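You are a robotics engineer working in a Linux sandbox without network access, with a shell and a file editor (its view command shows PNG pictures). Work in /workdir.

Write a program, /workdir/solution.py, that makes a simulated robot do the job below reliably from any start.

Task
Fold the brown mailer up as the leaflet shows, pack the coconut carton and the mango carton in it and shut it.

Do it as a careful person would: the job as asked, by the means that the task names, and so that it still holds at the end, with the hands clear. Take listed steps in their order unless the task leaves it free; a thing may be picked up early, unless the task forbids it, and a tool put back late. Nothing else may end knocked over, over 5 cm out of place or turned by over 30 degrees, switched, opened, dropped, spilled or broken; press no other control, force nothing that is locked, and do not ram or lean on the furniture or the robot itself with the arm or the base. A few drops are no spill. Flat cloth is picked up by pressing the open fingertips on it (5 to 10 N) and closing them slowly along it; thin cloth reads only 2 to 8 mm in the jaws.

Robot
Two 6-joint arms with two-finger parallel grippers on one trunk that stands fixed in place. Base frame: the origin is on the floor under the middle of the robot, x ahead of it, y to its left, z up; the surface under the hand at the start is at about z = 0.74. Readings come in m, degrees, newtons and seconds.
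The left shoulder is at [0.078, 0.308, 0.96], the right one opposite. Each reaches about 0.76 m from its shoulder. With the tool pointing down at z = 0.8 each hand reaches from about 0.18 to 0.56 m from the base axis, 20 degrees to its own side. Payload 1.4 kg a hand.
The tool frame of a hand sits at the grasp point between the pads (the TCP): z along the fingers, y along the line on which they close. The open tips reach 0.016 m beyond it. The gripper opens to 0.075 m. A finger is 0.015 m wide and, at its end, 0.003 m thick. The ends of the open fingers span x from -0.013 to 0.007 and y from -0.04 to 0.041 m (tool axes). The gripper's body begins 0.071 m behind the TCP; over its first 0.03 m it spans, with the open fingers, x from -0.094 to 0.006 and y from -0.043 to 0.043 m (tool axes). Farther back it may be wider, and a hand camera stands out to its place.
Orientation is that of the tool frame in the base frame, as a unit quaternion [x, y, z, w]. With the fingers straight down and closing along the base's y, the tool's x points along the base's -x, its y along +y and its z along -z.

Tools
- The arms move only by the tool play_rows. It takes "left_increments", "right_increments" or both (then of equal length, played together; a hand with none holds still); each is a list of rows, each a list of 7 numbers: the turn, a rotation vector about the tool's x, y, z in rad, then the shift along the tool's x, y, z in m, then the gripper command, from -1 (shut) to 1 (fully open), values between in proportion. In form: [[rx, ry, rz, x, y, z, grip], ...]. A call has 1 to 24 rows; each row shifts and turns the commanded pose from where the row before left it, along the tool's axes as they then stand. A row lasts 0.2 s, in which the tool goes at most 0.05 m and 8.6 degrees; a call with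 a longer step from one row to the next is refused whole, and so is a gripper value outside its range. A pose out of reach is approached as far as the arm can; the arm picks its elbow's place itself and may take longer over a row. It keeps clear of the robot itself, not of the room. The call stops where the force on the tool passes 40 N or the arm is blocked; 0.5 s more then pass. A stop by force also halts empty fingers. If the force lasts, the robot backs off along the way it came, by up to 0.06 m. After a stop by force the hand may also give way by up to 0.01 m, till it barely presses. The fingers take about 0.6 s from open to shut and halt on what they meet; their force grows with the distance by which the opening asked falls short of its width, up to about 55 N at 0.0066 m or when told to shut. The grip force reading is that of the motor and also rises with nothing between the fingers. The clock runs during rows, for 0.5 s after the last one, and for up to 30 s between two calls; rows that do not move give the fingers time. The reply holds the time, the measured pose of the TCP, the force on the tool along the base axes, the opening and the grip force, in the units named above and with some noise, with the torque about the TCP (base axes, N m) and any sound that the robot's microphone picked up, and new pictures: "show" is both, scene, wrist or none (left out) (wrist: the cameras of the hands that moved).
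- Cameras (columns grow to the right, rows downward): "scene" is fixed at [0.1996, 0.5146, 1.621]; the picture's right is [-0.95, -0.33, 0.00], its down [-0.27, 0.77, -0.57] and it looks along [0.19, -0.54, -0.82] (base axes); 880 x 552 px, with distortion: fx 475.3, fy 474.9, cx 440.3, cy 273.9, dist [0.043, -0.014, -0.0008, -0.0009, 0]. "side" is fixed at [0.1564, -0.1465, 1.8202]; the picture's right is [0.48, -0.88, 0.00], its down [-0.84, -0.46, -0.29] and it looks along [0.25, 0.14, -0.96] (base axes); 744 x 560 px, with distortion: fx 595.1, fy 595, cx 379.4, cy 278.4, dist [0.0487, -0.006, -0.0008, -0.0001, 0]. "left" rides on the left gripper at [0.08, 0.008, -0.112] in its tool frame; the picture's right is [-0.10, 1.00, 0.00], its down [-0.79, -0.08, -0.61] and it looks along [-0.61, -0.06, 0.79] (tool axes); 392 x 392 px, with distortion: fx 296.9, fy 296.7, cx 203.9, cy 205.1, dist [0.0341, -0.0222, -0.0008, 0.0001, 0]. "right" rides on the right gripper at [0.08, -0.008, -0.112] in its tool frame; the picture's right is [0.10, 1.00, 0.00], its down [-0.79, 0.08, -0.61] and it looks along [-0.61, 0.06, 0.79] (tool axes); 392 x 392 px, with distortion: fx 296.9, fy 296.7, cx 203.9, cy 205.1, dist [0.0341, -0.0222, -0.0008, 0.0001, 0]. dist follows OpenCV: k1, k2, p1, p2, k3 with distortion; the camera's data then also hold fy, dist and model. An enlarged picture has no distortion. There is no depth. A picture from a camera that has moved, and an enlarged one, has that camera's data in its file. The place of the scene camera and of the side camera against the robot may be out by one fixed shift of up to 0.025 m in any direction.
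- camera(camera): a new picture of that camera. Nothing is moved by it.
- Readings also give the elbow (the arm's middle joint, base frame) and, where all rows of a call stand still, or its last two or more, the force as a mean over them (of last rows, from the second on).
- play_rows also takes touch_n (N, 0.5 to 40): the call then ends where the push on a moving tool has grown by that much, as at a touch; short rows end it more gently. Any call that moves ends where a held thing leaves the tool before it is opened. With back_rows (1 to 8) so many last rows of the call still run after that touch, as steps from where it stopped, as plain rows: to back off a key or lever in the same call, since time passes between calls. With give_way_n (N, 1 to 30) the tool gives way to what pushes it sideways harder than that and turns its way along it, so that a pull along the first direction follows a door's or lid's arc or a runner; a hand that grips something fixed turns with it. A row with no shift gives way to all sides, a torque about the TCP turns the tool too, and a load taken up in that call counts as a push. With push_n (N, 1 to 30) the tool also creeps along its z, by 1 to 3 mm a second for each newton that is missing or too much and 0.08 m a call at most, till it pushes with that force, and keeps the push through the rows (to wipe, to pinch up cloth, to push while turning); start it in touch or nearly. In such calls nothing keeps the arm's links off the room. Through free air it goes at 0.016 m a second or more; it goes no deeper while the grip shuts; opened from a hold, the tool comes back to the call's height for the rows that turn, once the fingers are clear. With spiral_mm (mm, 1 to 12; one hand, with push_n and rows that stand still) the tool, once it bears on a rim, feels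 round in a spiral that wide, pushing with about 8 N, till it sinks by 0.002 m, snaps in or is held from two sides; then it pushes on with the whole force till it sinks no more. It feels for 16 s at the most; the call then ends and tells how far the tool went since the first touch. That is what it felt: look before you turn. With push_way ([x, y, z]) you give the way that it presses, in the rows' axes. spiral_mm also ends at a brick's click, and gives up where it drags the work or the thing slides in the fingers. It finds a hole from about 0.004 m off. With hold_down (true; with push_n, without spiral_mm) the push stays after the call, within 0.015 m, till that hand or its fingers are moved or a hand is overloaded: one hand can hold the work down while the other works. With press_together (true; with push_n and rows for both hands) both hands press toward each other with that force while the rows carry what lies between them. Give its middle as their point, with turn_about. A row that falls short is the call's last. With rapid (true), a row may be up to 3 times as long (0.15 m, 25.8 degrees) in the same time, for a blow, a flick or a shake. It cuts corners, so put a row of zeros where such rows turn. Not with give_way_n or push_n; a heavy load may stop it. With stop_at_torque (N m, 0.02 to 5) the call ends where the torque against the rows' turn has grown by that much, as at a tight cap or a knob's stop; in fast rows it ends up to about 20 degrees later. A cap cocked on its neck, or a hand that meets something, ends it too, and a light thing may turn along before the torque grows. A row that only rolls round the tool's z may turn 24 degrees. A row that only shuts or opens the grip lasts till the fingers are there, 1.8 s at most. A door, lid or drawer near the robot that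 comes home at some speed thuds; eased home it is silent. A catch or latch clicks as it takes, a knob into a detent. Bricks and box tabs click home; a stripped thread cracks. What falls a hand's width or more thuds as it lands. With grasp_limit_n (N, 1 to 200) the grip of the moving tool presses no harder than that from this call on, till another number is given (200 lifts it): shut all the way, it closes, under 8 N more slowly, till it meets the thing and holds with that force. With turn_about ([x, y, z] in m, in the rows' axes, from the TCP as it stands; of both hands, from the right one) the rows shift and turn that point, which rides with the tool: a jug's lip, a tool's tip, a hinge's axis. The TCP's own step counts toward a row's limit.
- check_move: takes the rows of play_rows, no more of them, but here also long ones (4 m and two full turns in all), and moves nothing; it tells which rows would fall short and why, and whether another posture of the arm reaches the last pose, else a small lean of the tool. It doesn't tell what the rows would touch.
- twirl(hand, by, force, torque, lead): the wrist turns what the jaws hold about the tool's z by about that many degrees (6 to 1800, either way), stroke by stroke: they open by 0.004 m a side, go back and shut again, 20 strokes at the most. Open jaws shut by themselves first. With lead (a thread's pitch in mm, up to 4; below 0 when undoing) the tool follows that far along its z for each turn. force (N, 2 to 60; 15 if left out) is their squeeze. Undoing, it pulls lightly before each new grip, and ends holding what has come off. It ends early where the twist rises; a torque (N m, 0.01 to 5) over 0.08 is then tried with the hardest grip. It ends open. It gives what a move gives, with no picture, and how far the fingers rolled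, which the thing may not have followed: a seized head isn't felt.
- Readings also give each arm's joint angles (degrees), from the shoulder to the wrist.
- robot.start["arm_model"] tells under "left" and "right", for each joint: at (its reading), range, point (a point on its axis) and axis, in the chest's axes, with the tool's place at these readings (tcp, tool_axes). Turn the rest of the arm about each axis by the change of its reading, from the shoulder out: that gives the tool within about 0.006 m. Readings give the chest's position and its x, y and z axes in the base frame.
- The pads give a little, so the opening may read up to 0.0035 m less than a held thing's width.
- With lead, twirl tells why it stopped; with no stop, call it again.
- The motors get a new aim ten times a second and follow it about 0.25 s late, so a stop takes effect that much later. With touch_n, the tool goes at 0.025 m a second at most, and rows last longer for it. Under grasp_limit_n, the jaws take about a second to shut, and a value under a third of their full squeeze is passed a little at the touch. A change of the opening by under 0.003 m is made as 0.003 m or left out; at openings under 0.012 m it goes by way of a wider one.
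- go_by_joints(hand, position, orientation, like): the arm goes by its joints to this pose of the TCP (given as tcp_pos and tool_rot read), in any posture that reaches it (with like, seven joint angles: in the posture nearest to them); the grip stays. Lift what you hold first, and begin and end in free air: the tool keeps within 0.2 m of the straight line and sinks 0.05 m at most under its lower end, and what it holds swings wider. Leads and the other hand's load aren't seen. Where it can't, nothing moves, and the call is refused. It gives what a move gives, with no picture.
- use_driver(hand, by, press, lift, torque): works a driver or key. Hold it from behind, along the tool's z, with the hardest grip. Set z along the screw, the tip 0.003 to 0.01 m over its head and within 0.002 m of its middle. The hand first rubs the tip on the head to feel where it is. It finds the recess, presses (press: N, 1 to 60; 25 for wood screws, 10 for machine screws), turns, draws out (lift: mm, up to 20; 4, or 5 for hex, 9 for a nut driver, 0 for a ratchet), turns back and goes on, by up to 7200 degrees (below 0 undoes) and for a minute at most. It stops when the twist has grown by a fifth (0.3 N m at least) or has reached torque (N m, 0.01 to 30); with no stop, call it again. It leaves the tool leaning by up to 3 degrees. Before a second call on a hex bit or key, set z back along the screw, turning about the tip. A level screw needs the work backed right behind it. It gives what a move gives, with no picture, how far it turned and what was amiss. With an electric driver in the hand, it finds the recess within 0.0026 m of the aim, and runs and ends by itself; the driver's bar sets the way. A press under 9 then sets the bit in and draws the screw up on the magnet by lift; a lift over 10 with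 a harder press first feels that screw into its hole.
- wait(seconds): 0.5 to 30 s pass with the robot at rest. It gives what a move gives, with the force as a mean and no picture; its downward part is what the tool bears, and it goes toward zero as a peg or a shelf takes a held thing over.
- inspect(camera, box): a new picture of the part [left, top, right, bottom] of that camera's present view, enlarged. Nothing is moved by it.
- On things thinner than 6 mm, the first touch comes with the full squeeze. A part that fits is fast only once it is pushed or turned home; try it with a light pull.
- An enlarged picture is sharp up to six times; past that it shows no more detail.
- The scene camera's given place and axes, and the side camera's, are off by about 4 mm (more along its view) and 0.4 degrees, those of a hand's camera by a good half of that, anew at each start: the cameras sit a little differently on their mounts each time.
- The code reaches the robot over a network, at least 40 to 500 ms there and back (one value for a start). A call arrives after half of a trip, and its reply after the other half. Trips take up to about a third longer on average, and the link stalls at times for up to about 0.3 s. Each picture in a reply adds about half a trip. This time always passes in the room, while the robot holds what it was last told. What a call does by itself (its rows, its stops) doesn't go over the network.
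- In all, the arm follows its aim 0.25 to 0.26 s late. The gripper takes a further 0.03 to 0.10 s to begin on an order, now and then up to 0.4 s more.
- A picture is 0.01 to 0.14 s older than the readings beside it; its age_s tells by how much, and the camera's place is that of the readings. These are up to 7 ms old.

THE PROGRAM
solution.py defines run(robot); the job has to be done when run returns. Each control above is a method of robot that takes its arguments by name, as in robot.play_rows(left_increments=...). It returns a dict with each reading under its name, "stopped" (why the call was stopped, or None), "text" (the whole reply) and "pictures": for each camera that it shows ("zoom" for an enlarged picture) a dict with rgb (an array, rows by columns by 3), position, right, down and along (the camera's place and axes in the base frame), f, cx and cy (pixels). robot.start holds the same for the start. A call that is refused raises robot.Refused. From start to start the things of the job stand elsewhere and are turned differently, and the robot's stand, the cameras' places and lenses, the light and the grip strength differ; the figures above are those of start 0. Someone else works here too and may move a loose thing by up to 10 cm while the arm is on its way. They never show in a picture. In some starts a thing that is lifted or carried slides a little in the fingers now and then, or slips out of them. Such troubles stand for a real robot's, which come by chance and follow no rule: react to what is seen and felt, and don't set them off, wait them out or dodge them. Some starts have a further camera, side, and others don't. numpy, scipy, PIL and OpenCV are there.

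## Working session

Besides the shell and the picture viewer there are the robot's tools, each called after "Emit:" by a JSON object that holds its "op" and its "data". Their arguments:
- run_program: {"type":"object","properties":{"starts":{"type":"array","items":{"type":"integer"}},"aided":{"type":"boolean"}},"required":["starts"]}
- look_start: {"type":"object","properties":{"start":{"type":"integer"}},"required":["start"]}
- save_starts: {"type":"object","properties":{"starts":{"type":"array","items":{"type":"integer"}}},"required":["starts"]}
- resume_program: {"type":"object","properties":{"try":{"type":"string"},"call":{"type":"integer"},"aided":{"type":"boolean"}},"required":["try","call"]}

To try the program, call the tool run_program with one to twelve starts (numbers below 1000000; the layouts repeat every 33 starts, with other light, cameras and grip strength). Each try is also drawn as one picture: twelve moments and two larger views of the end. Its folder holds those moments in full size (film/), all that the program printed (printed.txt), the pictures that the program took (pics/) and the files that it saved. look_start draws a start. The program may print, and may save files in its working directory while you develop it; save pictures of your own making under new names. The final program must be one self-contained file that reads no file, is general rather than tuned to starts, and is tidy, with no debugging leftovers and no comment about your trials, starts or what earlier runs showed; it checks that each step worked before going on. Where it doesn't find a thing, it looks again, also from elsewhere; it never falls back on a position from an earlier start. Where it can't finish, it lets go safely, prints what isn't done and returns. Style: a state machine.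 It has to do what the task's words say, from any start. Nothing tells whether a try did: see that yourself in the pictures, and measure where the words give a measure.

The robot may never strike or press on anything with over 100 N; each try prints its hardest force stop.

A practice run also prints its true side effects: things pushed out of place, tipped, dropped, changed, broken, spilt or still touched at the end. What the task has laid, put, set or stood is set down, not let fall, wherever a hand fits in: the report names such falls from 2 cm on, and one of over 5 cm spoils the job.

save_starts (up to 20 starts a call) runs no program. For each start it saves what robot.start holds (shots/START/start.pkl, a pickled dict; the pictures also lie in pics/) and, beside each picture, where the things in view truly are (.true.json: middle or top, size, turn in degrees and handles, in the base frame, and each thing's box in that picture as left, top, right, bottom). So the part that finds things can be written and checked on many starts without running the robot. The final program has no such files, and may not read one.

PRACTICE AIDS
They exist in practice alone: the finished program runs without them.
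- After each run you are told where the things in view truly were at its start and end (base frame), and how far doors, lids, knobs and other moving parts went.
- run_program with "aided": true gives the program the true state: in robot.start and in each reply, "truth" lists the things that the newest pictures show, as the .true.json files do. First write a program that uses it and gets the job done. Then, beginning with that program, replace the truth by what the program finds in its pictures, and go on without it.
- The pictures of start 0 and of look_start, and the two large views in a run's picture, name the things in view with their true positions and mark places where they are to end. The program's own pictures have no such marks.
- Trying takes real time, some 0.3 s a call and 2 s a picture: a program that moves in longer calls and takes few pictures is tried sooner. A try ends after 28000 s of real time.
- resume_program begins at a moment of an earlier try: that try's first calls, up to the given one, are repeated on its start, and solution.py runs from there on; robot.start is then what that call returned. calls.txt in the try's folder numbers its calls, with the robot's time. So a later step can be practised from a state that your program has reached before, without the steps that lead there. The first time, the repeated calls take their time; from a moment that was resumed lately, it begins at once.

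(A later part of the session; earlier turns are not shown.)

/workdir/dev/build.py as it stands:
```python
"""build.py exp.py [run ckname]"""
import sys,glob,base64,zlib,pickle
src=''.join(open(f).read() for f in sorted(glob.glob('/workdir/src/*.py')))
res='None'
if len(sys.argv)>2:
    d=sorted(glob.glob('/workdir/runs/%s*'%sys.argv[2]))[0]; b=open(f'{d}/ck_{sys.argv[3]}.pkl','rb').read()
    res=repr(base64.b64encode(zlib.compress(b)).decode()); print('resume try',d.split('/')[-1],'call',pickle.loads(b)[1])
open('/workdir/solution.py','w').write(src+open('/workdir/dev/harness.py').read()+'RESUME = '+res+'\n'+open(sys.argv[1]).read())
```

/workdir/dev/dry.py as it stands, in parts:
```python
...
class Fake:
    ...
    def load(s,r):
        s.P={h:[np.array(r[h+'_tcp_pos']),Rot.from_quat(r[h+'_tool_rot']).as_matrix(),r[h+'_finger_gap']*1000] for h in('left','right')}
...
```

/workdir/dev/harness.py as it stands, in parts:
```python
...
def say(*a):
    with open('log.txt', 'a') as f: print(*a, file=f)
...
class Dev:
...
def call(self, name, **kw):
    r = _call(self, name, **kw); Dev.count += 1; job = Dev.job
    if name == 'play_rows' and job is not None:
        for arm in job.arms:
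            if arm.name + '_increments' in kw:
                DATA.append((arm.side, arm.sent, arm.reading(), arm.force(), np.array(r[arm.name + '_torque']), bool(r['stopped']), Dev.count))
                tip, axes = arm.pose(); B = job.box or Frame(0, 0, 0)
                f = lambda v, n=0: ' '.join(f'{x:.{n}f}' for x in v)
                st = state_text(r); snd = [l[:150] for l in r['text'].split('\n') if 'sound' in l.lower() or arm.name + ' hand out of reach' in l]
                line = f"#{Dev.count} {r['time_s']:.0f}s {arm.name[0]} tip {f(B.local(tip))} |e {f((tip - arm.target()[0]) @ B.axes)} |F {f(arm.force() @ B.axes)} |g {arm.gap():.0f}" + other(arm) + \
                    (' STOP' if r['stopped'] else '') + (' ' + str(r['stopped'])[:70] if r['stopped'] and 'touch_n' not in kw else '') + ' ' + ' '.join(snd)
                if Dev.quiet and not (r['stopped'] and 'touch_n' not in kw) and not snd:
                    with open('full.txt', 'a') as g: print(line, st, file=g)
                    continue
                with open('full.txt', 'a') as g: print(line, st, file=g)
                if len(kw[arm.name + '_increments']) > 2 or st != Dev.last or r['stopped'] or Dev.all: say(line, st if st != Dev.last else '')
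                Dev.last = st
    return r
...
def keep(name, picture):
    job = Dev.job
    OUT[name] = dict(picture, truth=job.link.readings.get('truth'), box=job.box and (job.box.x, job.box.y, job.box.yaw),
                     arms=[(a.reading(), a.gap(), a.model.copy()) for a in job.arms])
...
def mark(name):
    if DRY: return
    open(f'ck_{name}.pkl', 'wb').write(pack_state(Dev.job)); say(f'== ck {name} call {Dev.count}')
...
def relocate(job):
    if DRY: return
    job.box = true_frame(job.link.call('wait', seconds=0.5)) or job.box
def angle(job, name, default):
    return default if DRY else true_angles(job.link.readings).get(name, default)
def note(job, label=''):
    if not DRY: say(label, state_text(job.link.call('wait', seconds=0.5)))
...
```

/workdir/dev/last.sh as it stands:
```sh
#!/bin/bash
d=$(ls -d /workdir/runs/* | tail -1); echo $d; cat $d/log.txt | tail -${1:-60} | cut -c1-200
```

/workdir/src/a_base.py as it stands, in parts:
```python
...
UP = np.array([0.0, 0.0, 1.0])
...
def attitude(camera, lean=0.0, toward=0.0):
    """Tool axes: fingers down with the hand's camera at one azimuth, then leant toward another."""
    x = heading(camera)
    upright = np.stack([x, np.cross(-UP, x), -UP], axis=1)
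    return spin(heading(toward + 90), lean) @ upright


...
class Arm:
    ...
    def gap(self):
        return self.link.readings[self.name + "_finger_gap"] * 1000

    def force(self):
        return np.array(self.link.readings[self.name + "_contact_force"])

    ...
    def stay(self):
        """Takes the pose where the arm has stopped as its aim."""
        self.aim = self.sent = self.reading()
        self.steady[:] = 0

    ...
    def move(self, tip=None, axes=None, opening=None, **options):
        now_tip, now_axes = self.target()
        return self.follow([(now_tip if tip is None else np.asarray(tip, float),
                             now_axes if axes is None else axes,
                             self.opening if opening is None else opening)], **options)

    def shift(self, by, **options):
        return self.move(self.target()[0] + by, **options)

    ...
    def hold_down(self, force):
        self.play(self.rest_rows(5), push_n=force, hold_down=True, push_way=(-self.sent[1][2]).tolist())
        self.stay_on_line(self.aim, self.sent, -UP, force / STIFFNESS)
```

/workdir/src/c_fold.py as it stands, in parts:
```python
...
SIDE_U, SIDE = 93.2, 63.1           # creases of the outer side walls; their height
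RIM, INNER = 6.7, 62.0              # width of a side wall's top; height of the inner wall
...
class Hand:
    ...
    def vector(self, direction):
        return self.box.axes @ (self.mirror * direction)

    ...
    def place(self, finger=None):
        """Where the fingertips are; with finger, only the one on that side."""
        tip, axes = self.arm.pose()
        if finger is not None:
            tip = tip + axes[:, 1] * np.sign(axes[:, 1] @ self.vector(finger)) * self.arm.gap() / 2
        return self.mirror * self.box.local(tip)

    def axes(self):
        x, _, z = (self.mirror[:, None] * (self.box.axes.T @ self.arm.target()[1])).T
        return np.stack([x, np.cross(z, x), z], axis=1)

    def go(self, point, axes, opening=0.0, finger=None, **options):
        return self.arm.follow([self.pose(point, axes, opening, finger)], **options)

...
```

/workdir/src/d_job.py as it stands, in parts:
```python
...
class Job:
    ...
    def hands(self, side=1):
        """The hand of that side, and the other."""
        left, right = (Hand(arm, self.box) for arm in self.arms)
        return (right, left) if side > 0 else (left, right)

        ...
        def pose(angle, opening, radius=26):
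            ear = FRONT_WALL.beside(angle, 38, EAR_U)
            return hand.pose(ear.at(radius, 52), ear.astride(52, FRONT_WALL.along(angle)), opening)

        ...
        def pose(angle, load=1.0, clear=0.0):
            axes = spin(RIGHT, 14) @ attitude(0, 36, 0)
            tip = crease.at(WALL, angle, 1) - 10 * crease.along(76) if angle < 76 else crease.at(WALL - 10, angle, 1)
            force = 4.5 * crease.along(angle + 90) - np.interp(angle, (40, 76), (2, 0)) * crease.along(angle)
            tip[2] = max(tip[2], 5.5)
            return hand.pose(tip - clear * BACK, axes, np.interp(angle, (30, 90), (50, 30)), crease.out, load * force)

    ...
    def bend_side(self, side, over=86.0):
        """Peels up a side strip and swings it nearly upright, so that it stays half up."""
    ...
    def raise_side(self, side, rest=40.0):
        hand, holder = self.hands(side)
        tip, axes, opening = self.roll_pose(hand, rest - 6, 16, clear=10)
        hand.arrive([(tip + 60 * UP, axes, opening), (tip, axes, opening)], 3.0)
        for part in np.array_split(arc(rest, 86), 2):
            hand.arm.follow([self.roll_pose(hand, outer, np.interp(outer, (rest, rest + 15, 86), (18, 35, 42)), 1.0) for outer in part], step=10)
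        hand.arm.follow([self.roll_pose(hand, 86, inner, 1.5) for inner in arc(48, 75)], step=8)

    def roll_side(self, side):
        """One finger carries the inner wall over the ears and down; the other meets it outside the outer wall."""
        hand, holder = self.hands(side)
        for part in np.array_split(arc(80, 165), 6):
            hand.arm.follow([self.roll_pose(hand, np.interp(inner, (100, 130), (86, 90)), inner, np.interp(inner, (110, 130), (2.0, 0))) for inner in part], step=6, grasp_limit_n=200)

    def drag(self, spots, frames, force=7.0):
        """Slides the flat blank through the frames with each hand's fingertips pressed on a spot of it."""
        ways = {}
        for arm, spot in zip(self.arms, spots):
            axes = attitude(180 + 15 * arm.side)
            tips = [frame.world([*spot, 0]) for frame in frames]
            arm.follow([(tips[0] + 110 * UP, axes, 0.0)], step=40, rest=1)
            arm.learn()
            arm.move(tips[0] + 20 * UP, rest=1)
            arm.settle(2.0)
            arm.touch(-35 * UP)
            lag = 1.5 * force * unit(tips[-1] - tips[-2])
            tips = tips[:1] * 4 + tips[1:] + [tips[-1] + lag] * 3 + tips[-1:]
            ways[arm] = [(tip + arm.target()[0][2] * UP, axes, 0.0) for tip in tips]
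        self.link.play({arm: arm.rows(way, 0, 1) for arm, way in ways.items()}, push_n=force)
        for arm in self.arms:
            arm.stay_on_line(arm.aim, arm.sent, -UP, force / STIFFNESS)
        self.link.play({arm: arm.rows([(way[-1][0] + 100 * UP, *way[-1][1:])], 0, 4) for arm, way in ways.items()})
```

View /workdir/runs/051_start32/film.png

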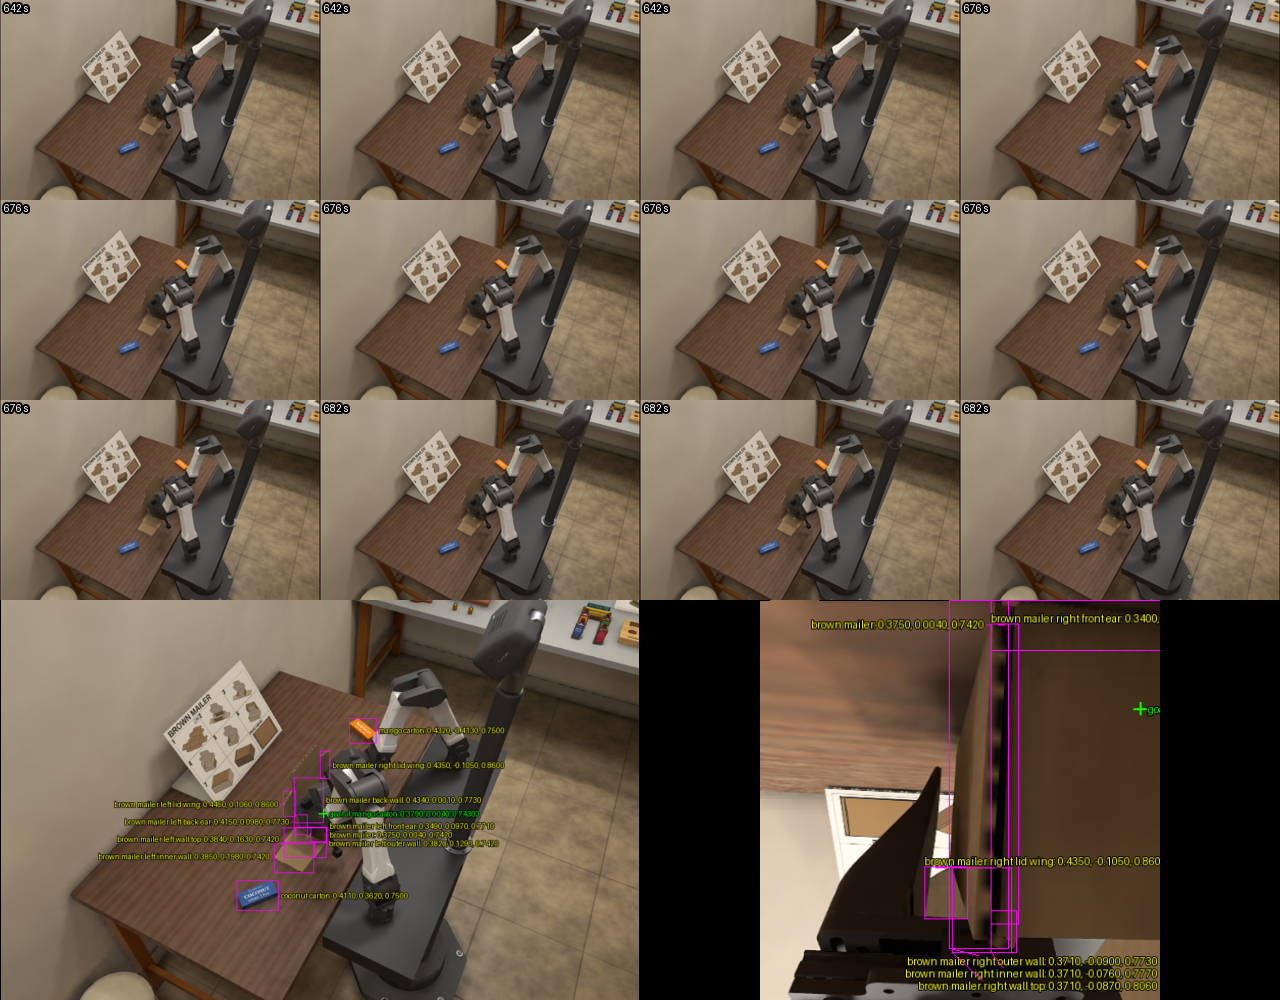

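```bash
cd /workdir; cat > /tmp/e3.py <<'E'
def experiment(job):
    Dev.quiet = False; Dev.all = True
    hand, holder = job.hands(1)
    for name, box in (('a', [100, 200, 320, 392]), ('b', [170, 290, 270, 392])):
        keep(name, job.link.call('inspect', camera='right', box=box)['pictures']['zoom'])
    relocate(job)
    hand, holder = job.hands(1)
    say(hand.place(), hand.axes(), hand.arm.pose()[1])
    hand.arm.move(opening=60, rest=2); hand.arm.shift(UP * 120)
    hand.go([250, -20, 150], attitude(270, 30, 270), 11, rest=2)
    keep('c', job.link.call('inspect', camera='right', box=[100, 200, 320, 392])['pictures']['zoom'])
    hand.arm.move(opening=40, rest=3)
    keep('d', job.link.call('inspect', camera='right', box=[100, 200, 320, 392])['pictures']['zoom'])
E
python dev/build.py /tmp/e3.py 051 pushed
```

```text
resume try 051_start32 call 332
```

Emit:
{"op": "resume_program", "data": {"try": "051_start32", "call": 332, "aided": true}}

```text
start 32: the program ran to its end; ended at 690 s after 9 calls; force stops 0; side effects: mailer left back ear is still touched; picture: runs/052_start32/film.png
truly, at the start (base frame, m): brown mailer middle [0.347, -0.007, 0.741], turned -97.0 degrees; coconut carton middle [0.411, 0.362, 0.75], turned -127.0 degrees; brown mailer inside top [0.351, -0.007, 0.743], turned -97.0 degrees; mango carton middle [0.432, -0.413, 0.75], turned 156.0 degrees; brown mailer left inner wall middle [0.369, 0.186, 0.741], turned to 0.0 degrees (shut 90.0, open 0.0); brown mailer left wall top middle [0.365, 0.152, 0.741], turned to 0.0 degrees (shut 90.0, open 0.0); brown mailer right inner wall middle [0.325, -0.2, 0.741], turned to 0.0 degrees (shut 90.0, open 0.0); brown mailer right wall top middle [0.329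, -0.166, 0.741], turned to 0.0 degrees (shut 90.0, open 0.0); brown mailer left outer wall middle [0.361, 0.117, 0.741], turned to -0.0 degrees (shut 90.0, open 0.0); brown mailer right outer wall middle [0.333, -0.131, 0.741], turned to -0.0 degrees (shut 90.0, open 0.0); brown mailer right back ear middle [0.42, -0.131, 0.741], turned to 0.0 degrees (shut 90.0, open 0.0); brown mailer left front ear middle [0.274, 0.117, 0.741], turned to -0.0 degrees (shut 90.0, open 0.0); brown mailer left back ear middle [0.446, 0.097, 0.741], turned to 0.0 degrees (shut 90.0, open 0.0); brown mailer right front ear middle [0.248, -0.111, 0.741], turned to -0.0 degrees (shut 90.0, open 0.0); brown mailer right lid wing middle [0.509, -0.131, 0.741], turned to 0.0 degrees (shut 90.0, open 0.0); brown mailer back wall middle [0.435, -0.017, 0.741], turned to -0.0 degrees (shut 90.0, open 0.0)
truly, at the end (base frame, m): brown mailer middle [0.382, -0.002, 0.742], turned -88.0 degrees; coconut carton middle [0.411, 0.362, 0.75], turned -127.0 degrees; brown mailer inside top [0.386, -0.002, 0.743], turned -88.0 degrees; mango carton middle [0.432, -0.413, 0.75], turned 156.0 degrees; brown mailer left back ear middle [0.414, 0.096, 0.773], turned to 71.7 degrees (shut 90.0, open 0.0); brown mailer left front ear middle [0.348, 0.089, 0.771], turned to 84.8 degrees (shut 90.0, open 0.0); brown mailer left outer wall middle [0.379, 0.123, 0.742], turned to 0.0 degrees (shut 90.0, open 0.0); brown mailer left wall top middle [0.378, 0.157, 0.742], turned to -0.1 degrees (shut 90.0, open 0.0); brown mailer left lid wing middle [0.444, 0.105, 0.86], turned to 0.5 degrees (shut 90.0, open 0.0); brown mailer left inner wall middle [0.377, 0.192, 0.742], turned to 0.0 degrees (shut 90.0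, open 0.0); brown mailer back wall middle [0.441, -0.001, 0.773], turned to 86.0 degrees (shut 90.0, open 0.0); brown mailer front wall middle [0.326, -0.004, 0.773], turned to 91.1 degrees (shut 90.0, open 0.0); brown mailer lid middle [0.447, -0.001, 0.859], turned to -0.2 degrees (shut 90.0, open 0.0); brown mailer right wall top middle [0.386, -0.134, 0.795], turned to 40.0 degrees (shut 90.0, open 0.0); brown mailer right inner wall middle [0.385, -0.107, 0.812], turned to 61.1 degrees (shut 90.0, open 0.0); brown mailer right lid wing middle [0.45, -0.106, 0.86], turned to 0.0 degrees (shut 90.0, open 0.0)
truly, parts that move: brown mailer left inner wall turns from 90 (shut) to 0 (open) degrees: 0 at the start, 0 to 0 on the way, 0 at the end; brown mailer left wall top turns from 90 (shut) to 0 (open) degrees: 0 at the start, -0.1 to 0 on the way, -0.1 at the end; brown mailer right inner wall turns from 90 (shut) to 0 (open) degrees: 0 at the start, 0 to 106.2 on the way, 61.1 at the end; brown mailer right wall top turns from 90 (shut) to 0 (open) degrees: 0 at the start, 0 to 80 on the way, 40 at the end; brown mailer left outer wall turns from 90 (shut) to 0 (open) degrees: -0 at the start, -0 to 0.1 on the way, 0 at the end; brown mailer right outer wall turns from 90 (shut) to 0 (open) degrees: -0 at the start, -0 to 90.5 on the way, 89.6 at the end; brown mailer right back ear turns from 90 (shut) to 0 (open) degrees: 0 at the start, 0 to 91.7 on the way, 85.5 at the end; brown mailer left front ear turns from 90 (shut) to 0 (open) degrees: -0 at the start, -0 to 84.9 on the way, 84.8 at the end
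```

```bash
cd /workdir; dev/last.sh 12 | cut -c1-150; python - <<'E'
import pickle,cv2,numpy as np,glob
o=pickle.load(open(sorted(glob.glob('runs/*'))[-1]+'/out.pkl','rb'))
ims=[cv2.resize((255*(o[k]['rgb']/255.)**0.5).astype(np.uint8),(560,500))[::-1,::-1] for k in 'abcd']
cv2.imwrite('/tmp/a.png',np.vstack([np.hstack(ims[:2]),np.hstack(ims[2:])])[:,:,::-1])
E
```

```text
/workdir/runs/052_start32
[91.3 36.2 21. ] [[-0.  -1.   0. ]
 [-0.6  0.   0.8]
 [-0.8  0.  -0.6]] [[-0.6  0.   0.8]
 [ 0.   1.  -0. ]
 [-0.8  0.  -0.6]]
#336 683s r tip 76 44 28 |e -18 14 17 |F -1 -2 14 |g 60  [382 -2 2 -88/0] back=86 beL=72 beR=90 feL=85 feR=90 inR=105 outR=90 topR=71
#337 684s r tip 92 34 132 |e -2 5 1 |F -1 0 -1 |g 60  [382 -2 2 -88/0] back=86 beL=72 beR=86 feL=85 inR=62 topR=40
#338 687s r tip 252 -19 149 |e 2 1 -1 |F -1 1 -0 |g 12  [382 -2 2 -88/0] back=86 beL=72 feL=85 front=91 inR=61 topR=40
#340 689s r tip 252 -19 149 |e 2 1 -1 |F -1 1 -1 |g 40  
```

View /tmp/a.png

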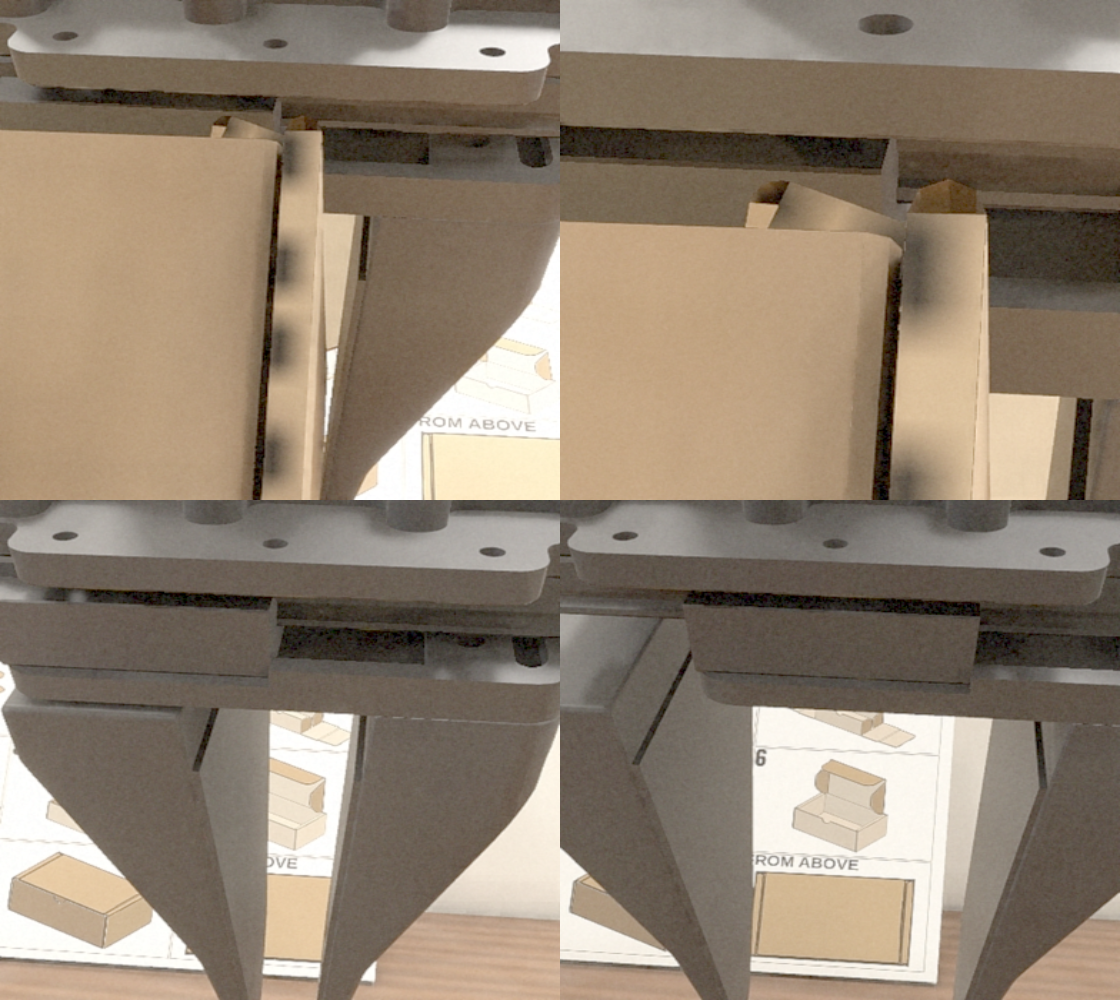

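```bash
cd /workdir; cat > /tmp/e3.py <<'E'
def experiment(job):
    Dev.quiet = False; Dev.all = True
    hand, holder = job.hands(1)
    hand.arm.stay(); hand.arm.opening = hand.arm.gap()
    hand.arm.move(opening=0, rest=4, grasp_limit_n=25)
    hand.arm.move(opening=0, rest=2, grasp_limit_n=8)
    mark('shut')
    for k in range(10):
        hand.arm.shift(-2.5 * UP, rest=2, step=3)
        if hand.arm.force()[2] > 33: break
    mark('pushed')
    keep('b', job.link.call('inspect', camera='right', box=[170, 290, 270, 392])['pictures']['zoom'])
    hand.arm.move(opening=14, rest=4)
    for k in range(4):
        if hand.arm.force()[2] > 35: break
        hand.arm.shift(-1.5 * UP, rest=2, step=3)
    hand.arm.shift(12 * UP, rest=2, step=3)
    hand.arm.move(opening=30, rest=4)
E
python dev/build.py /tmp/e3.py 051 shut
```

```text
resume try 051_start32 call 327
```

Emit:
{"op": "resume_program", "data": {"try": "051_start32", "call": 327, "aided": true}}

```text
start 32: the program ran to its end; ended at 693 s after 14 calls; force stops 0; side effects: mailer left back ear is still touched; mailer right roll is still touched; picture: runs/053_start32/film.png
truly, at the start (base frame, m): brown mailer middle [0.347, -0.007, 0.741], turned -97.0 degrees; coconut carton middle [0.411, 0.362, 0.75], turned -127.0 degrees; brown mailer inside top [0.351, -0.007, 0.743], turned -97.0 degrees; mango carton middle [0.432, -0.413, 0.75], turned 156.0 degrees; brown mailer left inner wall middle [0.369, 0.186, 0.741], turned to 0.0 degrees (shut 90.0, open 0.0); brown mailer left wall top middle [0.365, 0.152, 0.741], turned to 0.0 degrees (shut 90.0, open 0.0); brown mailer right inner wall middle [0.325, -0.2, 0.741], turned to 0.0 degrees (shut 90.0, open 0.0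); brown mailer right wall top middle [0.329, -0.166, 0.741], turned to 0.0 degrees (shut 90.0, open 0.0); brown mailer left outer wall middle [0.361, 0.117, 0.741], turned to -0.0 degrees (shut 90.0, open 0.0); brown mailer right outer wall middle [0.333, -0.131, 0.741], turned to -0.0 degrees (shut 90.0, open 0.0); brown mailer right back ear middle [0.42, -0.131, 0.741], turned to 0.0 degrees (shut 90.0, open 0.0); brown mailer left front ear middle [0.274, 0.117, 0.741], turned to -0.0 degrees (shut 90.0, open 0.0); brown mailer left back ear middle [0.446, 0.097, 0.741], turned to 0.0 degrees (shut 90.0, open 0.0); brown mailer right front ear middle [0.248, -0.111, 0.741], turned to -0.0 degrees (shut 90.0, open 0.0); brown mailer right lid wing middle [0.509, -0.131, 0.741], turned to 0.0 degrees (shut 90.0, open 0.0); brown mailer back wall middle [0.435, -0.017, 0.741], turned to -0.0 degrees (shut 90.0, open 0.0)
truly, at the end (base frame, m): brown mailer middle [0.378, 0.0, 0.742], turned -91.0 degrees; coconut carton middle [0.411, 0.362, 0.75], turned -127.0 degrees; brown mailer inside top [0.382, 0.0, 0.743], turned -91.0 degrees; mango carton middle [0.432, -0.413, 0.75], turned 156.0 degrees; brown mailer right inner wall middle [0.377, -0.086, 0.774], turned to 90.7 degrees (shut 90.0, open 0.0); brown mailer left back ear middle [0.414, 0.096, 0.774], turned to 73.8 degrees (shut 90.0, open 0.0); brown mailer right outer wall middle [0.377, -0.094, 0.773], turned to 89.5 degrees (shut 90.0, open 0.0); brown mailer right wall top middle [0.377, -0.09, 0.805], turned to 88.7 degrees (shut 90.0, open 0.0); brown mailer right front ear middle [0.346, -0.09, 0.771], turned to 89.5 degrees (shut 90.0, open 0.0); brown mailer left front ear middle [0.349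, 0.093, 0.772], turned to 84.8 degrees (shut 90.0, open 0.0); brown mailer left outer wall middle [0.38, 0.125, 0.742], turned to 0.0 degrees (shut 90.0, open 0.0); brown mailer left wall top middle [0.381, 0.16, 0.742], turned to -0.1 degrees (shut 90.0, open 0.0); brown mailer left lid wing middle [0.444, 0.104, 0.86], turned to 0.5 degrees (shut 90.0, open 0.0); brown mailer back wall middle [0.437, -0.001, 0.773], turned to 86.3 degrees (shut 90.0, open 0.0); brown mailer right lid wing middle [0.441, -0.107, 0.86], turned to 0.0 degrees (shut 90.0, open 0.0); brown mailer left inner wall middle [0.381, 0.194, 0.742], turned to 0.0 degrees (shut 90.0, open 0.0)
truly, parts that move: brown mailer left inner wall turns from 90 (shut) to 0 (open) degrees: 0 at the start, 0 to 0 on the way, 0 at the end; brown mailer left wall top turns from 90 (shut) to 0 (open) degrees: 0 at the start, -0.1 to 0 on the way, -0.1 at the end; brown mailer right inner wall turns from 90 (shut) to 0 (open) degrees: 0 at the start, 0 to 110.7 on the way, 90.7 at the end; brown mailer right wall top turns from 90 (shut) to 0 (open) degrees: 0 at the start, 0 to 89.5 on the way, 88.7 at the end; brown mailer left outer wall turns from 90 (shut) to 0 (open) degrees: -0 at the start, -0 to 0.1 on the way, 0 at the end; brown mailer right outer wall turns from 90 (shut) to 0 (open) degrees: -0 at the start, -0 to 90.4 on the way, 89.5 at the end; brown mailer right back ear turns from 90 (shut) to 0 (open) degrees: 0 at the start, 0 to 90.1 on the way, 89.5 at the end; brown mailer left front ear turns from 90 (shut) to 0 (open) degrees: -0 at the start, -0 to 84.9 on the way, 84.8 at the end
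```

```bash
cd /workdir; dev/last.sh 80 | sed 's/be[L]=[0-9]* //g; s/fe[L]=[0-9]* //g' | cut -c1-220
```

```text
/workdir/runs/053_start32
#328 673s r tip 88 32 23 |e 2 -0 -0 |F 3 -2 5 |g 9  [377 2 2 -92/0] back=86 beR=90 feR=90 inR=111 outR=90 topR=69
#329 675s r tip 88 32 23 |e 2 -0 -0 |F 4 -1 5 |g 9  
== ck shut call 329
#330 676s r tip 88 32 22 |e 2 -0 2 |F 2 -2 10 |g 9  
#331 678s r tip 88 31 21 |e 2 -0 3 |F 4 -5 26 |g 9  [377 2 2 -92/0] back=86 beR=90 feR=90 inR=110 outR=90 topR=70
#332 679s r tip 90 33 20 |e 4 2 5 |F 5 -11 31 |g 9  [377 2 2 -92/0] back=86 beR=90 feR=90 inR=102 outR=90 topR=78
#333 680s r tip 90 33 19 |e 4 1 6 |F 5 -10 33 |g 9  [377 2 2 -91/0] back=86 beR=90 feR=90 inR=100 outR=90 topR=80
== ck pushed call 333
#335 683s r tip 87 36 20 |e 1 4 8 |F 4 -7 24 |g 14  [378 2 2 -91/0] back=86 beR=90 feR=90 inR=91 outR=90 topR=90
#336 684s r tip 87 36 20 |e 1 5 9 |F 3 -8 25 |g 14  [379 2 2 -91/0] back=86 beR=90 feR=90 inR=91 outR=90 topR=90
#337 686s r tip 87 37 20 |e 1 5 11 |F 5 -12 30 |g 14  
#338 687s r tip 88 37 18 |e 1 5 10 |F 5 -13 33 |g 14  
#339 689s r tip 88 37 18 |e 1 6 11 |F 6 -11 32 |g 14  [380 3 2 -91/0] back=86 beR=90 feR=90 inR=91 outR=90 topR=90
#340 691s r tip 86 35 22 |e -1 3 3 |F -0 2 3 |g 14  [379 2 2 -91/0] back=86 beR=90 feR=90 inR=91 outR=90 topR=89
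#341 693s r tip 84 34 21 |e -3 2 3 |F -1 2 2 |g 30  [378 0 2 -91/0] back=86 beR=90 feR=90 inR=91 outR=90 topR=89
```

```bash
cd /workdir; grep -i -n "click\|heard\|microph" runs/053*/calls.txt runs/053*/printed.txt | head; tail -12 runs/053*/calls.txt | cut -c1-200; python - <<'E'
s=open('src/d_job.py').read()
a=s.index('    def drag(')
s=s[:a]+'''    def seat_side(self, side):
        """Squeezes the rolled wall so that its tabs stand over their slots, and presses its top with the jaws' root."""
        hand, holder = self.hands(side)
        arm = hand.arm
        hand.go([SIDE_U - RIM / 2, 26, 22], attitude(270, 49, 270), 16, step=5, rest=2)
        arm.move(opening=0, rest=4, grasp_limit_n=25)
        arm.move(opening=0, rest=1, grasp_limit_n=8)
        for opening, force in ((0, 27), (14, 33)):
            arm.move(opening=opening, rest=3)
            for _ in range(12):
                if arm.force()[2] > force:
                    break
                arm.shift(-np.clip((force + 3 - arm.force()[2]) / 5, 1, 3) * UP, rest=2)

'''+s[a:]
open('src/d_job.py','w').write(s)
s=open('dev/harness.py').read()
s=s.replace("if 'sound' in l.lower() or","if any(w in l.lower() for w in ('sound', 'click', 'hear', 'thud')) or")
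open('dev/harness.py','w').write(s)
E
cat > /tmp/e3.py <<'E'
def experiment(job):
    Dev.quiet = False; Dev.all = True
    job.seat_side(1); say(job.link.readings['text'][:900])
    hand, holder = job.hands(-1)
    holder.arm.shift(5 * UP, rest=2)
    holder.arm.move(opening=0, rest=3, grasp_limit_n=30)
    holder.arm.hold_down(20)
    Dev.all = False
    hand.arm.move(opening=46, rest=2); hand.arm.shift(hand.vector([5, -30, 80])); relocate(job); mark('right')
    hand, holder = job.hands(-1)
    hand.go([170, -30, 150], attitude(270, 25, 290), 32)
    job.bend_side(-1); relocate(job); mark('stripL')
    job.raise_side(-1, angle(job, 'outL', 42)); mark('raisedL')
    job.roll_side(-1); mark('rolledL')
    Dev.all = True
    job.seat_side(-1)
    hand, holder = job.hands(-1)
    for h in (hand, holder):
        h.arm.shift(10 * UP, rest=1); h.arm.move(opening=24, rest=3); h.arm.shift(h.vector([0, -50, 100]))
    note(job, 'sides'); mark('sides')
E
python dev/build.py /tmp/e3.py 051 rolled
```

```text
330 676.1 s play_rows
331 677.5 s play_rows
332 678.9 s play_rows
333 680.5 s play_rows
334 680.8 s inspect
335 682.8 s play_rows
336 684.3 s play_rows
337 685.8 s play_rows
338 687.3 s play_rows
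339 688.7 s play_rows
340 690.8 s play_rows
341 692.8 s play_rows
resume try 051_start32 call 325
```

Emit:
{"op": "resume_program", "data": {"try": "051_start32", "call": 325, "aided": true}}

```text
start 32: the program ran to its end; ended at 844 s after 99 calls; force stops 2, the hardest at 40 N; side effects: mailer right side is still touched; mailer right inner is still touched; picture: runs/054_start32/film.png
truly, at the start (base frame, m): brown mailer middle [0.347, -0.007, 0.741], turned -97.0 degrees; coconut carton middle [0.411, 0.362, 0.75], turned -127.0 degrees; brown mailer inside top [0.351, -0.007, 0.743], turned -97.0 degrees; mango carton middle [0.432, -0.413, 0.75], turned 156.0 degrees; brown mailer left inner wall middle [0.369, 0.186, 0.741], turned to 0.0 degrees (shut 90.0, open 0.0); brown mailer left wall top middle [0.365, 0.152, 0.741], turned to 0.0 degrees (shut 90.0, open 0.0); brown mailer right inner wall middle [0.325, -0.2, 0.741], turned to 0.0 degrees (shut 90.0, open 0.0); brown mailer right wall top middle [0.329, -0.166, 0.741], turned to 0.0 degrees (shut 90.0, open 0.0); brown mailer left outer wall middle [0.361, 0.117, 0.741], turned to -0.0 degrees (shut 90.0, open 0.0); brown mailer right outer wall middle [0.333, -0.131, 0.741], turned to -0.0 degrees (shut 90.0, open 0.0); brown mailer right back ear middle [0.42, -0.131, 0.741], turned to 0.0 degrees (shut 90.0, open 0.0); brown mailer left front ear middle [0.274, 0.117, 0.741], turned to -0.0 degrees (shut 90.0, open 0.0); brown mailer left back ear middle [0.446, 0.097, 0.741], turned to 0.0 degrees (shut 90.0, open 0.0); brown mailer right front ear middle [0.248, -0.111, 0.741], turned to -0.0 degrees (shut 90.0, open 0.0); brown mailer right lid wing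 middle [0.509, -0.131, 0.741], turned to 0.0 degrees (shut 90.0, open 0.0); brown mailer back wall middle [0.435, -0.017, 0.741], turned to -0.0 degrees (shut 90.0, open 0.0)
truly, at the end (base frame, m): brown mailer middle [0.349, -0.024, 0.816], turned -88.0 degrees; coconut carton middle [0.409, 0.338, 0.75], turned -128.0 degrees; brown mailer inside top [0.353, -0.023, 0.817], turned -88.0 degrees; mango carton middle [0.432, -0.413, 0.75], turned 156.0 degrees; brown mailer right wall top middle [0.356, -0.071, 0.919], turned to 56.5 degrees (shut 90.0, open 0.0); brown mailer right outer wall middle [0.354, -0.089, 0.891], turned to 87.5 degrees (shut 90.0, open 0.0); brown mailer right inner wall middle [0.354, -0.067, 0.888], turned to 94.1 degrees (shut 90.0, open 0.0); brown mailer left wall top middle [0.35, 0.086, 0.824], turned to 90.8 degrees (shut 90.0, open 0.0); brown mailer right front ear middle [0.323, -0.086, 0.89], turned to 89.4 degrees (shut 90.0, open 0.0); brown mailer left lid wing middle [0.416, 0.126, 0.858], turned to 0.5 degrees (shut 90.0, open 0.0); brown mailer left inner wall middle [0.348, 0.066, 0.799], turned to 88.5 degrees (shut 90.0, open 0.0); brown mailer left outer wall middle [0.348, 0.072, 0.795], turned to 89.5 degrees (shut 90.0, open 0.0); brown mailer left back ear middle [0.381, 0.069, 0.794], turned to 89.5 degrees (shut 90.0, open 0.0); brown mailer right lid wing middle [0.424, -0.054, 0.966], turned to 0.0 degrees (shut 90.0, open 0.0); brown mailer left front ear middle [0.316, 0.069, 0.798], turned to 89.5 degrees (shut 90.0, open 0.0); brown mailer back wall middle [0.409, -0.008, 0.838], turned to 86.5 degrees (shut 90.0, open 0.0)
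truly, parts that move: brown mailer left inner wall turns from 90 (shut) to 0 (open) degrees: 0 at the start, 0 to 110.1 on the way, 88.5 at the end; brown mailer left wall top turns from 90 (shut) to 0 (open) degrees: 0 at the start, -0.1 to 90.9 on the way, 90.8 at the end; brown mailer right inner wall turns from 90 (shut) to 0 (open) degrees: 0 at the start, 0 to 111 on the way, 94.1 at the end; brown mailer right wall top turns from 90 (shut) to 0 (open) degrees: 0 at the start, 0 to 80 on the way, 56.5 at the end; brown mailer left outer wall turns from 90 (shut) to 0 (open) degrees: -0 at the start, -1.1 to 90.5 on the way, 89.5 at the end; brown mailer right outer wall turns from 90 (shut) to 0 (open) degrees: -0 at the start, -0 to 90.5 on the way, 87.5 at the end; brown mailer right back ear turns from 90 (shut) to 0 (open) degrees: 0 at the start, 0 to 90.4 on the way, 89.2 at the end; brown mailer left front ear turns from 90 (shut) to 0 (open) degrees: -0 at the start, -0 to 90.2 on the way, 89.5 at the end
```

```bash
cd /workdir; dev/last.sh 100 | sed 's/beR=[89][0-9] //g; s/feR=[89][0-9] //g' | cut -c1-200
```

```text
/workdir/runs/054_start32
#342 694s r tip 85 51 27 |e -4 15 15 |F 3 -3 15 |g 13  [388 3 3 -88/1] back=87 beL=72 feL=85 inR=104 outR=90 topR=70
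#343 696s r tip 85 51 26 |e -4 14 17 |F 6 -6 27 |g 13  [388 3 3 -88/1] back=87 beL=72 feL=85 inR=105 outR=90 topR=70
#344 697s r tip 85 51 25 |e -4 15 19 |F 8 -11 31 |g 14  
#345 699s r tip 85 52 24 |e -3 15 19 |F 8 -10 31 |g 14  
#346 700s r tip 85 51 23 |e -4 15 18 |F 8 -10 31 |g 14  [388 4 3 -87/1] back=87 beL=72 feL=85 inR=105 outR=90 topR=70
#347 702s r tip 85 52 23 |e -4 15 19 |F 9 -11 32 |g 14  [389 4 3 -87/1] back=87 beL=72 feL=85 inR=105 outR=90 topR=70
#348 703s r tip 85 52 23 |e -4 16 20 |F 8 -11 32 |g 14  
#349 704s r tip 84 56 29 |e -5 19 27 |F 4 -9 19 |g 13 STOP stopped in row 3 (right hand): the force on the tool passed its limit   [389 5 3 -87/1] back=87 beL=72 feL=85 inR=105 outR=90 t
#350 706s r tip 82 60 30 |e -2 4 4 |F 9 -10 23 |g 13  [391 7 3 -87/1] back=87 beL=73 feL=85 inR=105 outR=90 topR=70
#351 707s r tip 80 61 31 |e -4 6 8 |F 8 -11 24 |g 13  [392 8 3 -86/1] back=87 beL=73 feL=85 inR=105 outR=90 topR=69
#352 709s r tip 79 64 31 |e -5 8 10 |F 8 -13 29 |g 14  [394 10 3 -86/1] back=88 beL=73 feL=85 inR=106 outR=90 topR=69
#353 710s r tip 78 65 31 |e -6 9 12 |F 8 -14 30 |g 14  [395 11 3 -86/1] back=88 beL=73 feL=85 inR=106 outR=90 topR=69
#354 712s r tip 77 66 32 |e -7 10 14 |F 9 -15 32 |g 14  [396 11 3 -86/1] back=88 beL=73 feL=85 inR=106 outR=90 topR=69
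time_s: 711.6
left_tcp_pos: [0.4024, 0.1031, 0.7989]
left_tool_rot: [0.076, 0.888, -0.071, 0.448]
left_contact_force: [3.8, 2.4, -0.5]
left_mean force: [4.66, 2.63, 0.31]
left_torque: [-0.27, 0.08, 0.13]
left_finger_gap: 0.002
left_grasp_force: 54.4
left_joint angles: [35.3, 22.5, 0.0, 145.0, -39.5, 107.2, 17.0]
left_elbow: [0.159, 0.2301, 1.204]
right_tcp_pos: [0.4195, -0.0655, 0.7909]
right_tool_rot: [0.012, 0.852, 0.03, 0.522]
right_contact_force: [-15.6, -8.7, 31.6]
right_mean force: [-15.76, -8.49, 31.56]
right_torque: [0.25, 1.82, 1.0]
right_finger_gap: 0.0135
right_grasp_force: 10.2
right_joint angles: [44.3, 33.6, 0.0, 137.8, -47.1, 126.4, 26.1]
right_elbow: [0.179, -0.1841, 1.1801]
right joints allow a turn about the tool's z of: [90.0, -150.0]
chest position: [-0.0006, 0.0002, 0.96]
chest axes: [[1.0, 0.0, 0.0006], [0.0, 1.0, 0.0], [-0.0006, 0.0, 1.0]]
stops so far: 1, the hard
#355 713s r tip 77 67 33 |e -7 11 11 |F 1 -3 10 |g 13  
#356 715s r tip 78 66 33 |e -6 10 10 |F 1 -1 9 |g 10  [397 12 4 -87/2] back=88 beL=74 feL=85 inR=111 outR=90 topR=69
#357 717s r tip 79 67 34 |e -6 12 11 |F 2 -6 14 |g 9 STOP stopped in row 4 (right hand): the force on the tool passed its limit   [397 12 4 -87/2] back=88 beL=74 feL=85 inR=109 outR=90 t
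#358 718s l tip -111 41 42 |e -12 16 13 |F -0 0 0 |g 46 |O 1 -5 13  [397 12 3 -86/1] back=82 beL=76 feL=85 inR=109 outR=90 topR=71
#359 720s l tip -105 9 128 |e -0 14 19 |F -0 -0 -1 |g 46 |O 2 -4 13  [397 13 4 -86/1] back=82 beL=76 feL=85 front=91 inR=109 outR=90 topR=71
== ck right call 360
#361 723s l tip -172 -25 162 |e -2 5 12 |F -1 -2 -1 |g 32 |O 2 -3 10  [398 13 4 -87/1] back=83 feL=85 front=91 inR=109 outR=90 topR=71
#362 725s l tip -221 3 116 |e -8 8 15 |F 1 -1 -0 |g 32 |O 1 -3 10  [398 13 4 -87/1] back=83 front=91 inR=109 outR=90 topR=71
#363 726s l tip -223 2 58 |e -7 7 14 |F -0 0 1 |g 32 |O 2 -2 9  [399 13 4 -87/1] back=83 front=91 inR=109 outR=90 topR=71
#364 728s l tip -215 -3 17 |e 0 2 2 |F 0 -1 1 |g 32 |O 1 -2 10  
#367 733s l tip -216 -5 5 |e -1 -0 6 |F -3 -0 21 |g 31 |O 0 -0 8  [399 13 4 -87/2] back=83 front=91 inR=109 outR=90 topR=71
#368 738s l tip -190 -1 41 |e -25 4 -10 |F -7 2 -0 |g 32 |O 3 -1 10  [403 7 2 -87/1] back=83 beL=76 feL=85 inL=15 inR=109 outL=2 outR=90 topL=15 topR=71
#369 741s l tip -176 -2 49 |e -11 3 -2 |F -3 2 -0 |g 32 |O 1 -2 10  [403 6 2 -87/1] back=83 beL=76 feL=85 inL=26 inR=109 outL=7 outR=90 topL=18 topR=71
#370 743s l tip -225 -3 24 |e -2 1 1 |F 0 1 0 |g 32 |O 2 -1 8  [403 7 2 -87/1] back=83 front=91 inL=10 inR=109 outR=90 topL=5 topR=71
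#371 745s l tip -226 1 31 |e -0 6 5 |F -1 -1 5 |g 31 |O 2 -1 9  
#373 748s l tip -223 -4 29 |e 3 1 3 |F -1 -1 7 |g 31 |O 1 -0 8  [403 7 3 -87/1] back=83 front=91 inL=10 inR=109 outR=90 topL=5 topR=71
#376 752s l tip -222 -4 27 |e 4 1 17 |F -6 -1 27 |g 30 |O 1 -0 7  [403 7 3 -88/1] back=83 front=91 inL=10 inR=109 outR=90 topL=5 topR=71
#377 756s l tip -204 -4 20 |e -10 1 -11 |F -0 0 -1 |g 32 |O 2 -2 7  
#378 759s l tip -180 -4 66 |e -12 5 -11 |F -1 2 -1 |g 32 |O 1 -0 8  [403 7 3 -87/1] back=83 beL=76 feL=85 inL=20 inR=109 outL=13 outR=90 topL=13 topR=71
#379 761s l tip -146 -7 94 |e -13 9 -9 |F -0 2 -1 |g 32 |O 2 -1 8  [403 7 3 -88/1] back=83 beL=76 feL=86 inL=23 inR=109 outL=34 outR=90 topL=16 topR=71
#380 764s l tip -102 -5 110 |e -14 11 -4 |F -3 -1 1 |g 32 |O 1 -0 9  [404 7 3 -88/1] back=83 feL=87 inL=22 inR=109 outL=58 outR=90 topL=15 topR=71
#381 766s l tip -69 -4 106 |e -14 12 -7 |F -2 -2 1 |g 32 |O 1 -1 8  [404 7 3 -88/1] back=83 feL=89 inL=18 inR=110 outL=80 outR=90 topL=13 topR=71
#383 776s l tip -183 1 73 |e -12 16 -10 |F 1 -2 1 |g 32 |O 1 -1 7  [404 7 3 -88/1] back=82 feL=85 front=90 inL=9 inR=110 outL=35 outR=90 topL=5 topR=71
#384 778s l tip -180 -3 145 |e -9 11 -6 |F 0 0 -2 |g 32 |O 1 -0 7  [404 8 3 -88/1] back=82 front=90 inL=9 inR=110 outR=90 topL=5 topR=71
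== ck stripL call 385
#386 781s l tip -251 24 138 |e -13 -2 2 |F -0 -1 2 |g 75 |O 2 -1 8  
#387 783s l tip -246 30 74 |e -8 4 -3 |F -0 0 2 |g 75 |O 0 -0 8  [404 8 3 -88/1] back=82 front=90 inL=9 inR=110 outL=35 outR=90 topL=5 topR=71
#391 790s l tip -147 33 109 |e 3 7 -3 |F -2 -1 2 |g 75 |O 1 1 8  [406 7 3 -89/1] back=82 beL=88 inL=17 inR=110 outL=74 outR=90 topL=11 topR=70
#392 792s l tip -107 33 101 |e -3 8 -8 |F -3 -3 2 |g 75 |O 1 0 8  [406 7 3 -89/1] beL=90 feL=90 inL=25 inR=110 outL=90 outR=90 topL=20 topR=70
#393 794s l tip -87 39 81 |e -1 15 -5 |F -1 -1 2 |g 75 |O 1 -1 8  [406 7 3 -89/1] beL=90 feL=90 inL=26 inR=110 outL=90 outR=90 topL=58 topR=70
== ck raisedL call 393
#394 796s l tip -84 38 70 |e 1 16 -5 |F -1 -2 3 |g 75 |O 1 -0 9  [406 7 3 -89/1] beL=90 feL=90 inL=25 inR=110 outL=90 outR=90 topL=73 topR=70
#395 798s l tip -80 39 56 |e 4 17 -4 |F -1 -0 3 |g 72 |O 2 0 8  [406 7 3 -89/1] beL=90 feL=90 inL=36 inR=110 outL=90 outR=90 topL=79 topR=70
#396 799s l tip -74 40 40 |e 3 16 -8 |F 0 -1 3 |g 57 |O 1 0 8  [406 7 3 -89/1] back=83 beL=90 feL=90 inL=46 inR=110 outL=90 outR=90 topL=85 topR=70
#397 801s l tip -73 42 26 |e 0 16 -10 |F -0 -1 3 |g 45 |O 1 0 6  [406 7 3 -89/1] back=84 beL=90 feL=90 inL=56 inR=110 outL=90 outR=90 topL=88 topR=70
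#398 802s l tip -78 43 19 |e -0 17 -8 |F 0 -3 9 |g 36 |O -0 1 7  [406 7 3 -89/1] back=84 beL=90 feL=90 inL=66 inR=110 outL=90 outR=90 topL=89 topR=70
#399 805s l tip -81 45 20 |e 3 19 -1 |F -4 -5 12 |g 24 STOP stopped in row 2 (left hand): the held thing left the tool; the comman  [407 6 2 -90/1] back=84 beL=90 feL=90 inL=76 inR=109 o
== ck rolledL call 399
#400 808s l tip -91 32 25 |e -1 6 3 |F 0 6 0 |g 18 |O 1 -6 7  [401 13 4 -86/2] back=83 beL=89 feL=90 inL=93 inR=109 outL=89 outR=90 topL=77 topR=71
#401 810s l tip -94 32 25 |e -4 6 3 |F -2 6 4 |g 9 |O -0 -5 6  [401 12 4 -86/2] back=82 beL=90 feL=90 inL=110 inR=109 outL=90 outR=90 topL=70 topR=71
#402 811s l tip -94 32 25 |e -4 6 3 |F -3 4 0 |g 9 |O 1 -4 7  [401 12 4 -86/2] back=83 beL=90 feL=90 inL=109 inR=109 outL=90 outR=90 topL=71 topR=71
#403 812s l tip -94 32 25 |e -4 6 3 |F -4 4 0 |g 9 |O 1 -6 6  
#404 814s l tip -94 32 23 |e -4 6 4 |F -3 -1 12 |g 9  [401 12 3 -86/2] back=83 beL=90 feL=90 inL=104 inR=110 outL=90 outR=90 topL=76 topR=70
#405 815s l tip -93 33 22 |e -3 7 6 |F -5 -2 18 |g 10 heard: click, click [400 11 2 -87/1] back=83 beL=90 feL=90 inL=100 inR=111 outL=90 outR=90 topL=80 topR=69
#406 817s l tip -92 34 21 |e -3 8 8 |F -6 -7 22 |g 10  [400 11 2 -87/1] back=84 beL=90 feL=90 inL=94 inR=111 outL=90 outR=90 topL=86 topR=69
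#407 818s l tip -92 35 21 |e -3 9 9 |F -5 -8 25 |g 10  [401 11 2 -87/1] back=84 beL=90 feL=90 inL=91 inR=111 outL=90 outR=90 topL=89 topR=69
#408 820s l tip -92 35 21 |e -2 10 10 |F -6 -5 23 |g 10  [401 10 2 -87/1] back=84 beL=90 feL=90 inL=90 inR=111 outL=90 outR=90 topL=90 topR=69
#409 821s l tip -93 37 21 |e -3 11 11 |F -6 -10 31 |g 10 |O -0 1 7  
#410 823s l tip -90 38 22 |e -1 13 13 |F -4 -8 23 |g 15 |O -1 0 8  [401 10 2 -87/0] back=86 beL=90 feL=90 inL=88 inR=111 outL=90 outR=90 topL=91 topR=69
#411 824s l tip -90 39 22 |e -1 14 15 |F -6 -11 28 |g 15 |O -1 1 7  
#412 826s l tip -90 40 22 |e -1 14 17 |F -7 -14 30 |g 15 |O -3 2 8  [402 9 2 -88/0] back=86 beL=91 feL=90 inL=88 inR=111 outL=90 outR=90 topL=91 topR=69
#413 827s l tip -90 40 22 |e -0 15 18 |F -6 -11 30 |g 15 |O -2 2 7  
#414 829s l tip -90 41 21 |e -1 15 18 |F -5 -12 30 |g 15 |O -2 2 9  
#415 830s l tip -90 41 19 |e -1 15 18 |F -7 -14 32 |g 15 |O -3 2 8  [403 8 2 -88/0] back=86 beL=91 feL=90 inL=88 inR=111 outL=90 outR=90 topL=91 topR=69
#416 832s l tip -90 42 19 |e -0 16 18 |F -7 -14 31 |g 15 |O -1 2 8  
#417 833s l tip -89 43 19 |e 0 17 19 |F -7 -15 33 |g 15 |O -2 2 9  [403 7 2 -89/0] back=86 beL=91 feL=90 inL=88 inR=111 outL=90 outR=90 topL=91 topR=69
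#418 834s l tip -86 42 25 |e 4 16 15 |F 0 3 7 |g 14 |O 1 -3 8  [403 7 2 -89/0] back=86 beL=90 feL=90 inL=88 inR=111 outL=90 outR=90 topL=91 topR=69
#419 836s l tip -83 42 24 |e 6 16 15 |F 1 -0 9 |g 24  [403 8 2 -88/0] back=86 beL=90 feL=90 inL=88 inR=111 outL=90 outR=90 topL=91 topR=69
#420 838s l tip -89 -25 109 |e 0 -1 -0 |F 1 2 -2 |g 24  [403 8 2 -88/0] back=86 feL=90 inL=88 inR=111 outL=90 outR=90 topL=91 topR=69
#421 839s r tip 93 39 55 |e 4 3 11 |F -1 1 -3 |g 9  [405 8 20 -90/1] back=86 beL=90 feL=90 inL=88 inR=111 outL=90 outR=90 topL=91 topR=69
#422 841s r tip 93 38 54 |e 4 2 11 |F -1 1 -1 |g 24  [407 0 9 -91/5] back=86 feL=90 inL=88 inR=96 outL=90 outR=88 topL=91 topR=60
#423 843s r tip 83 -10 159 |e -6 4 15 |F 0 -1 -1 |g 24  [353 -19 80 -88/30] beL=90 feL=90 inL=88 inR=94 outL=90 outR=88 topL=91 topR=56
sides [349 -24 76 -88/31] beL=90 feL=90 inL=88 inR=94 outL=90 outR=88 topL=91 topR=56
== ck sides call 424
```

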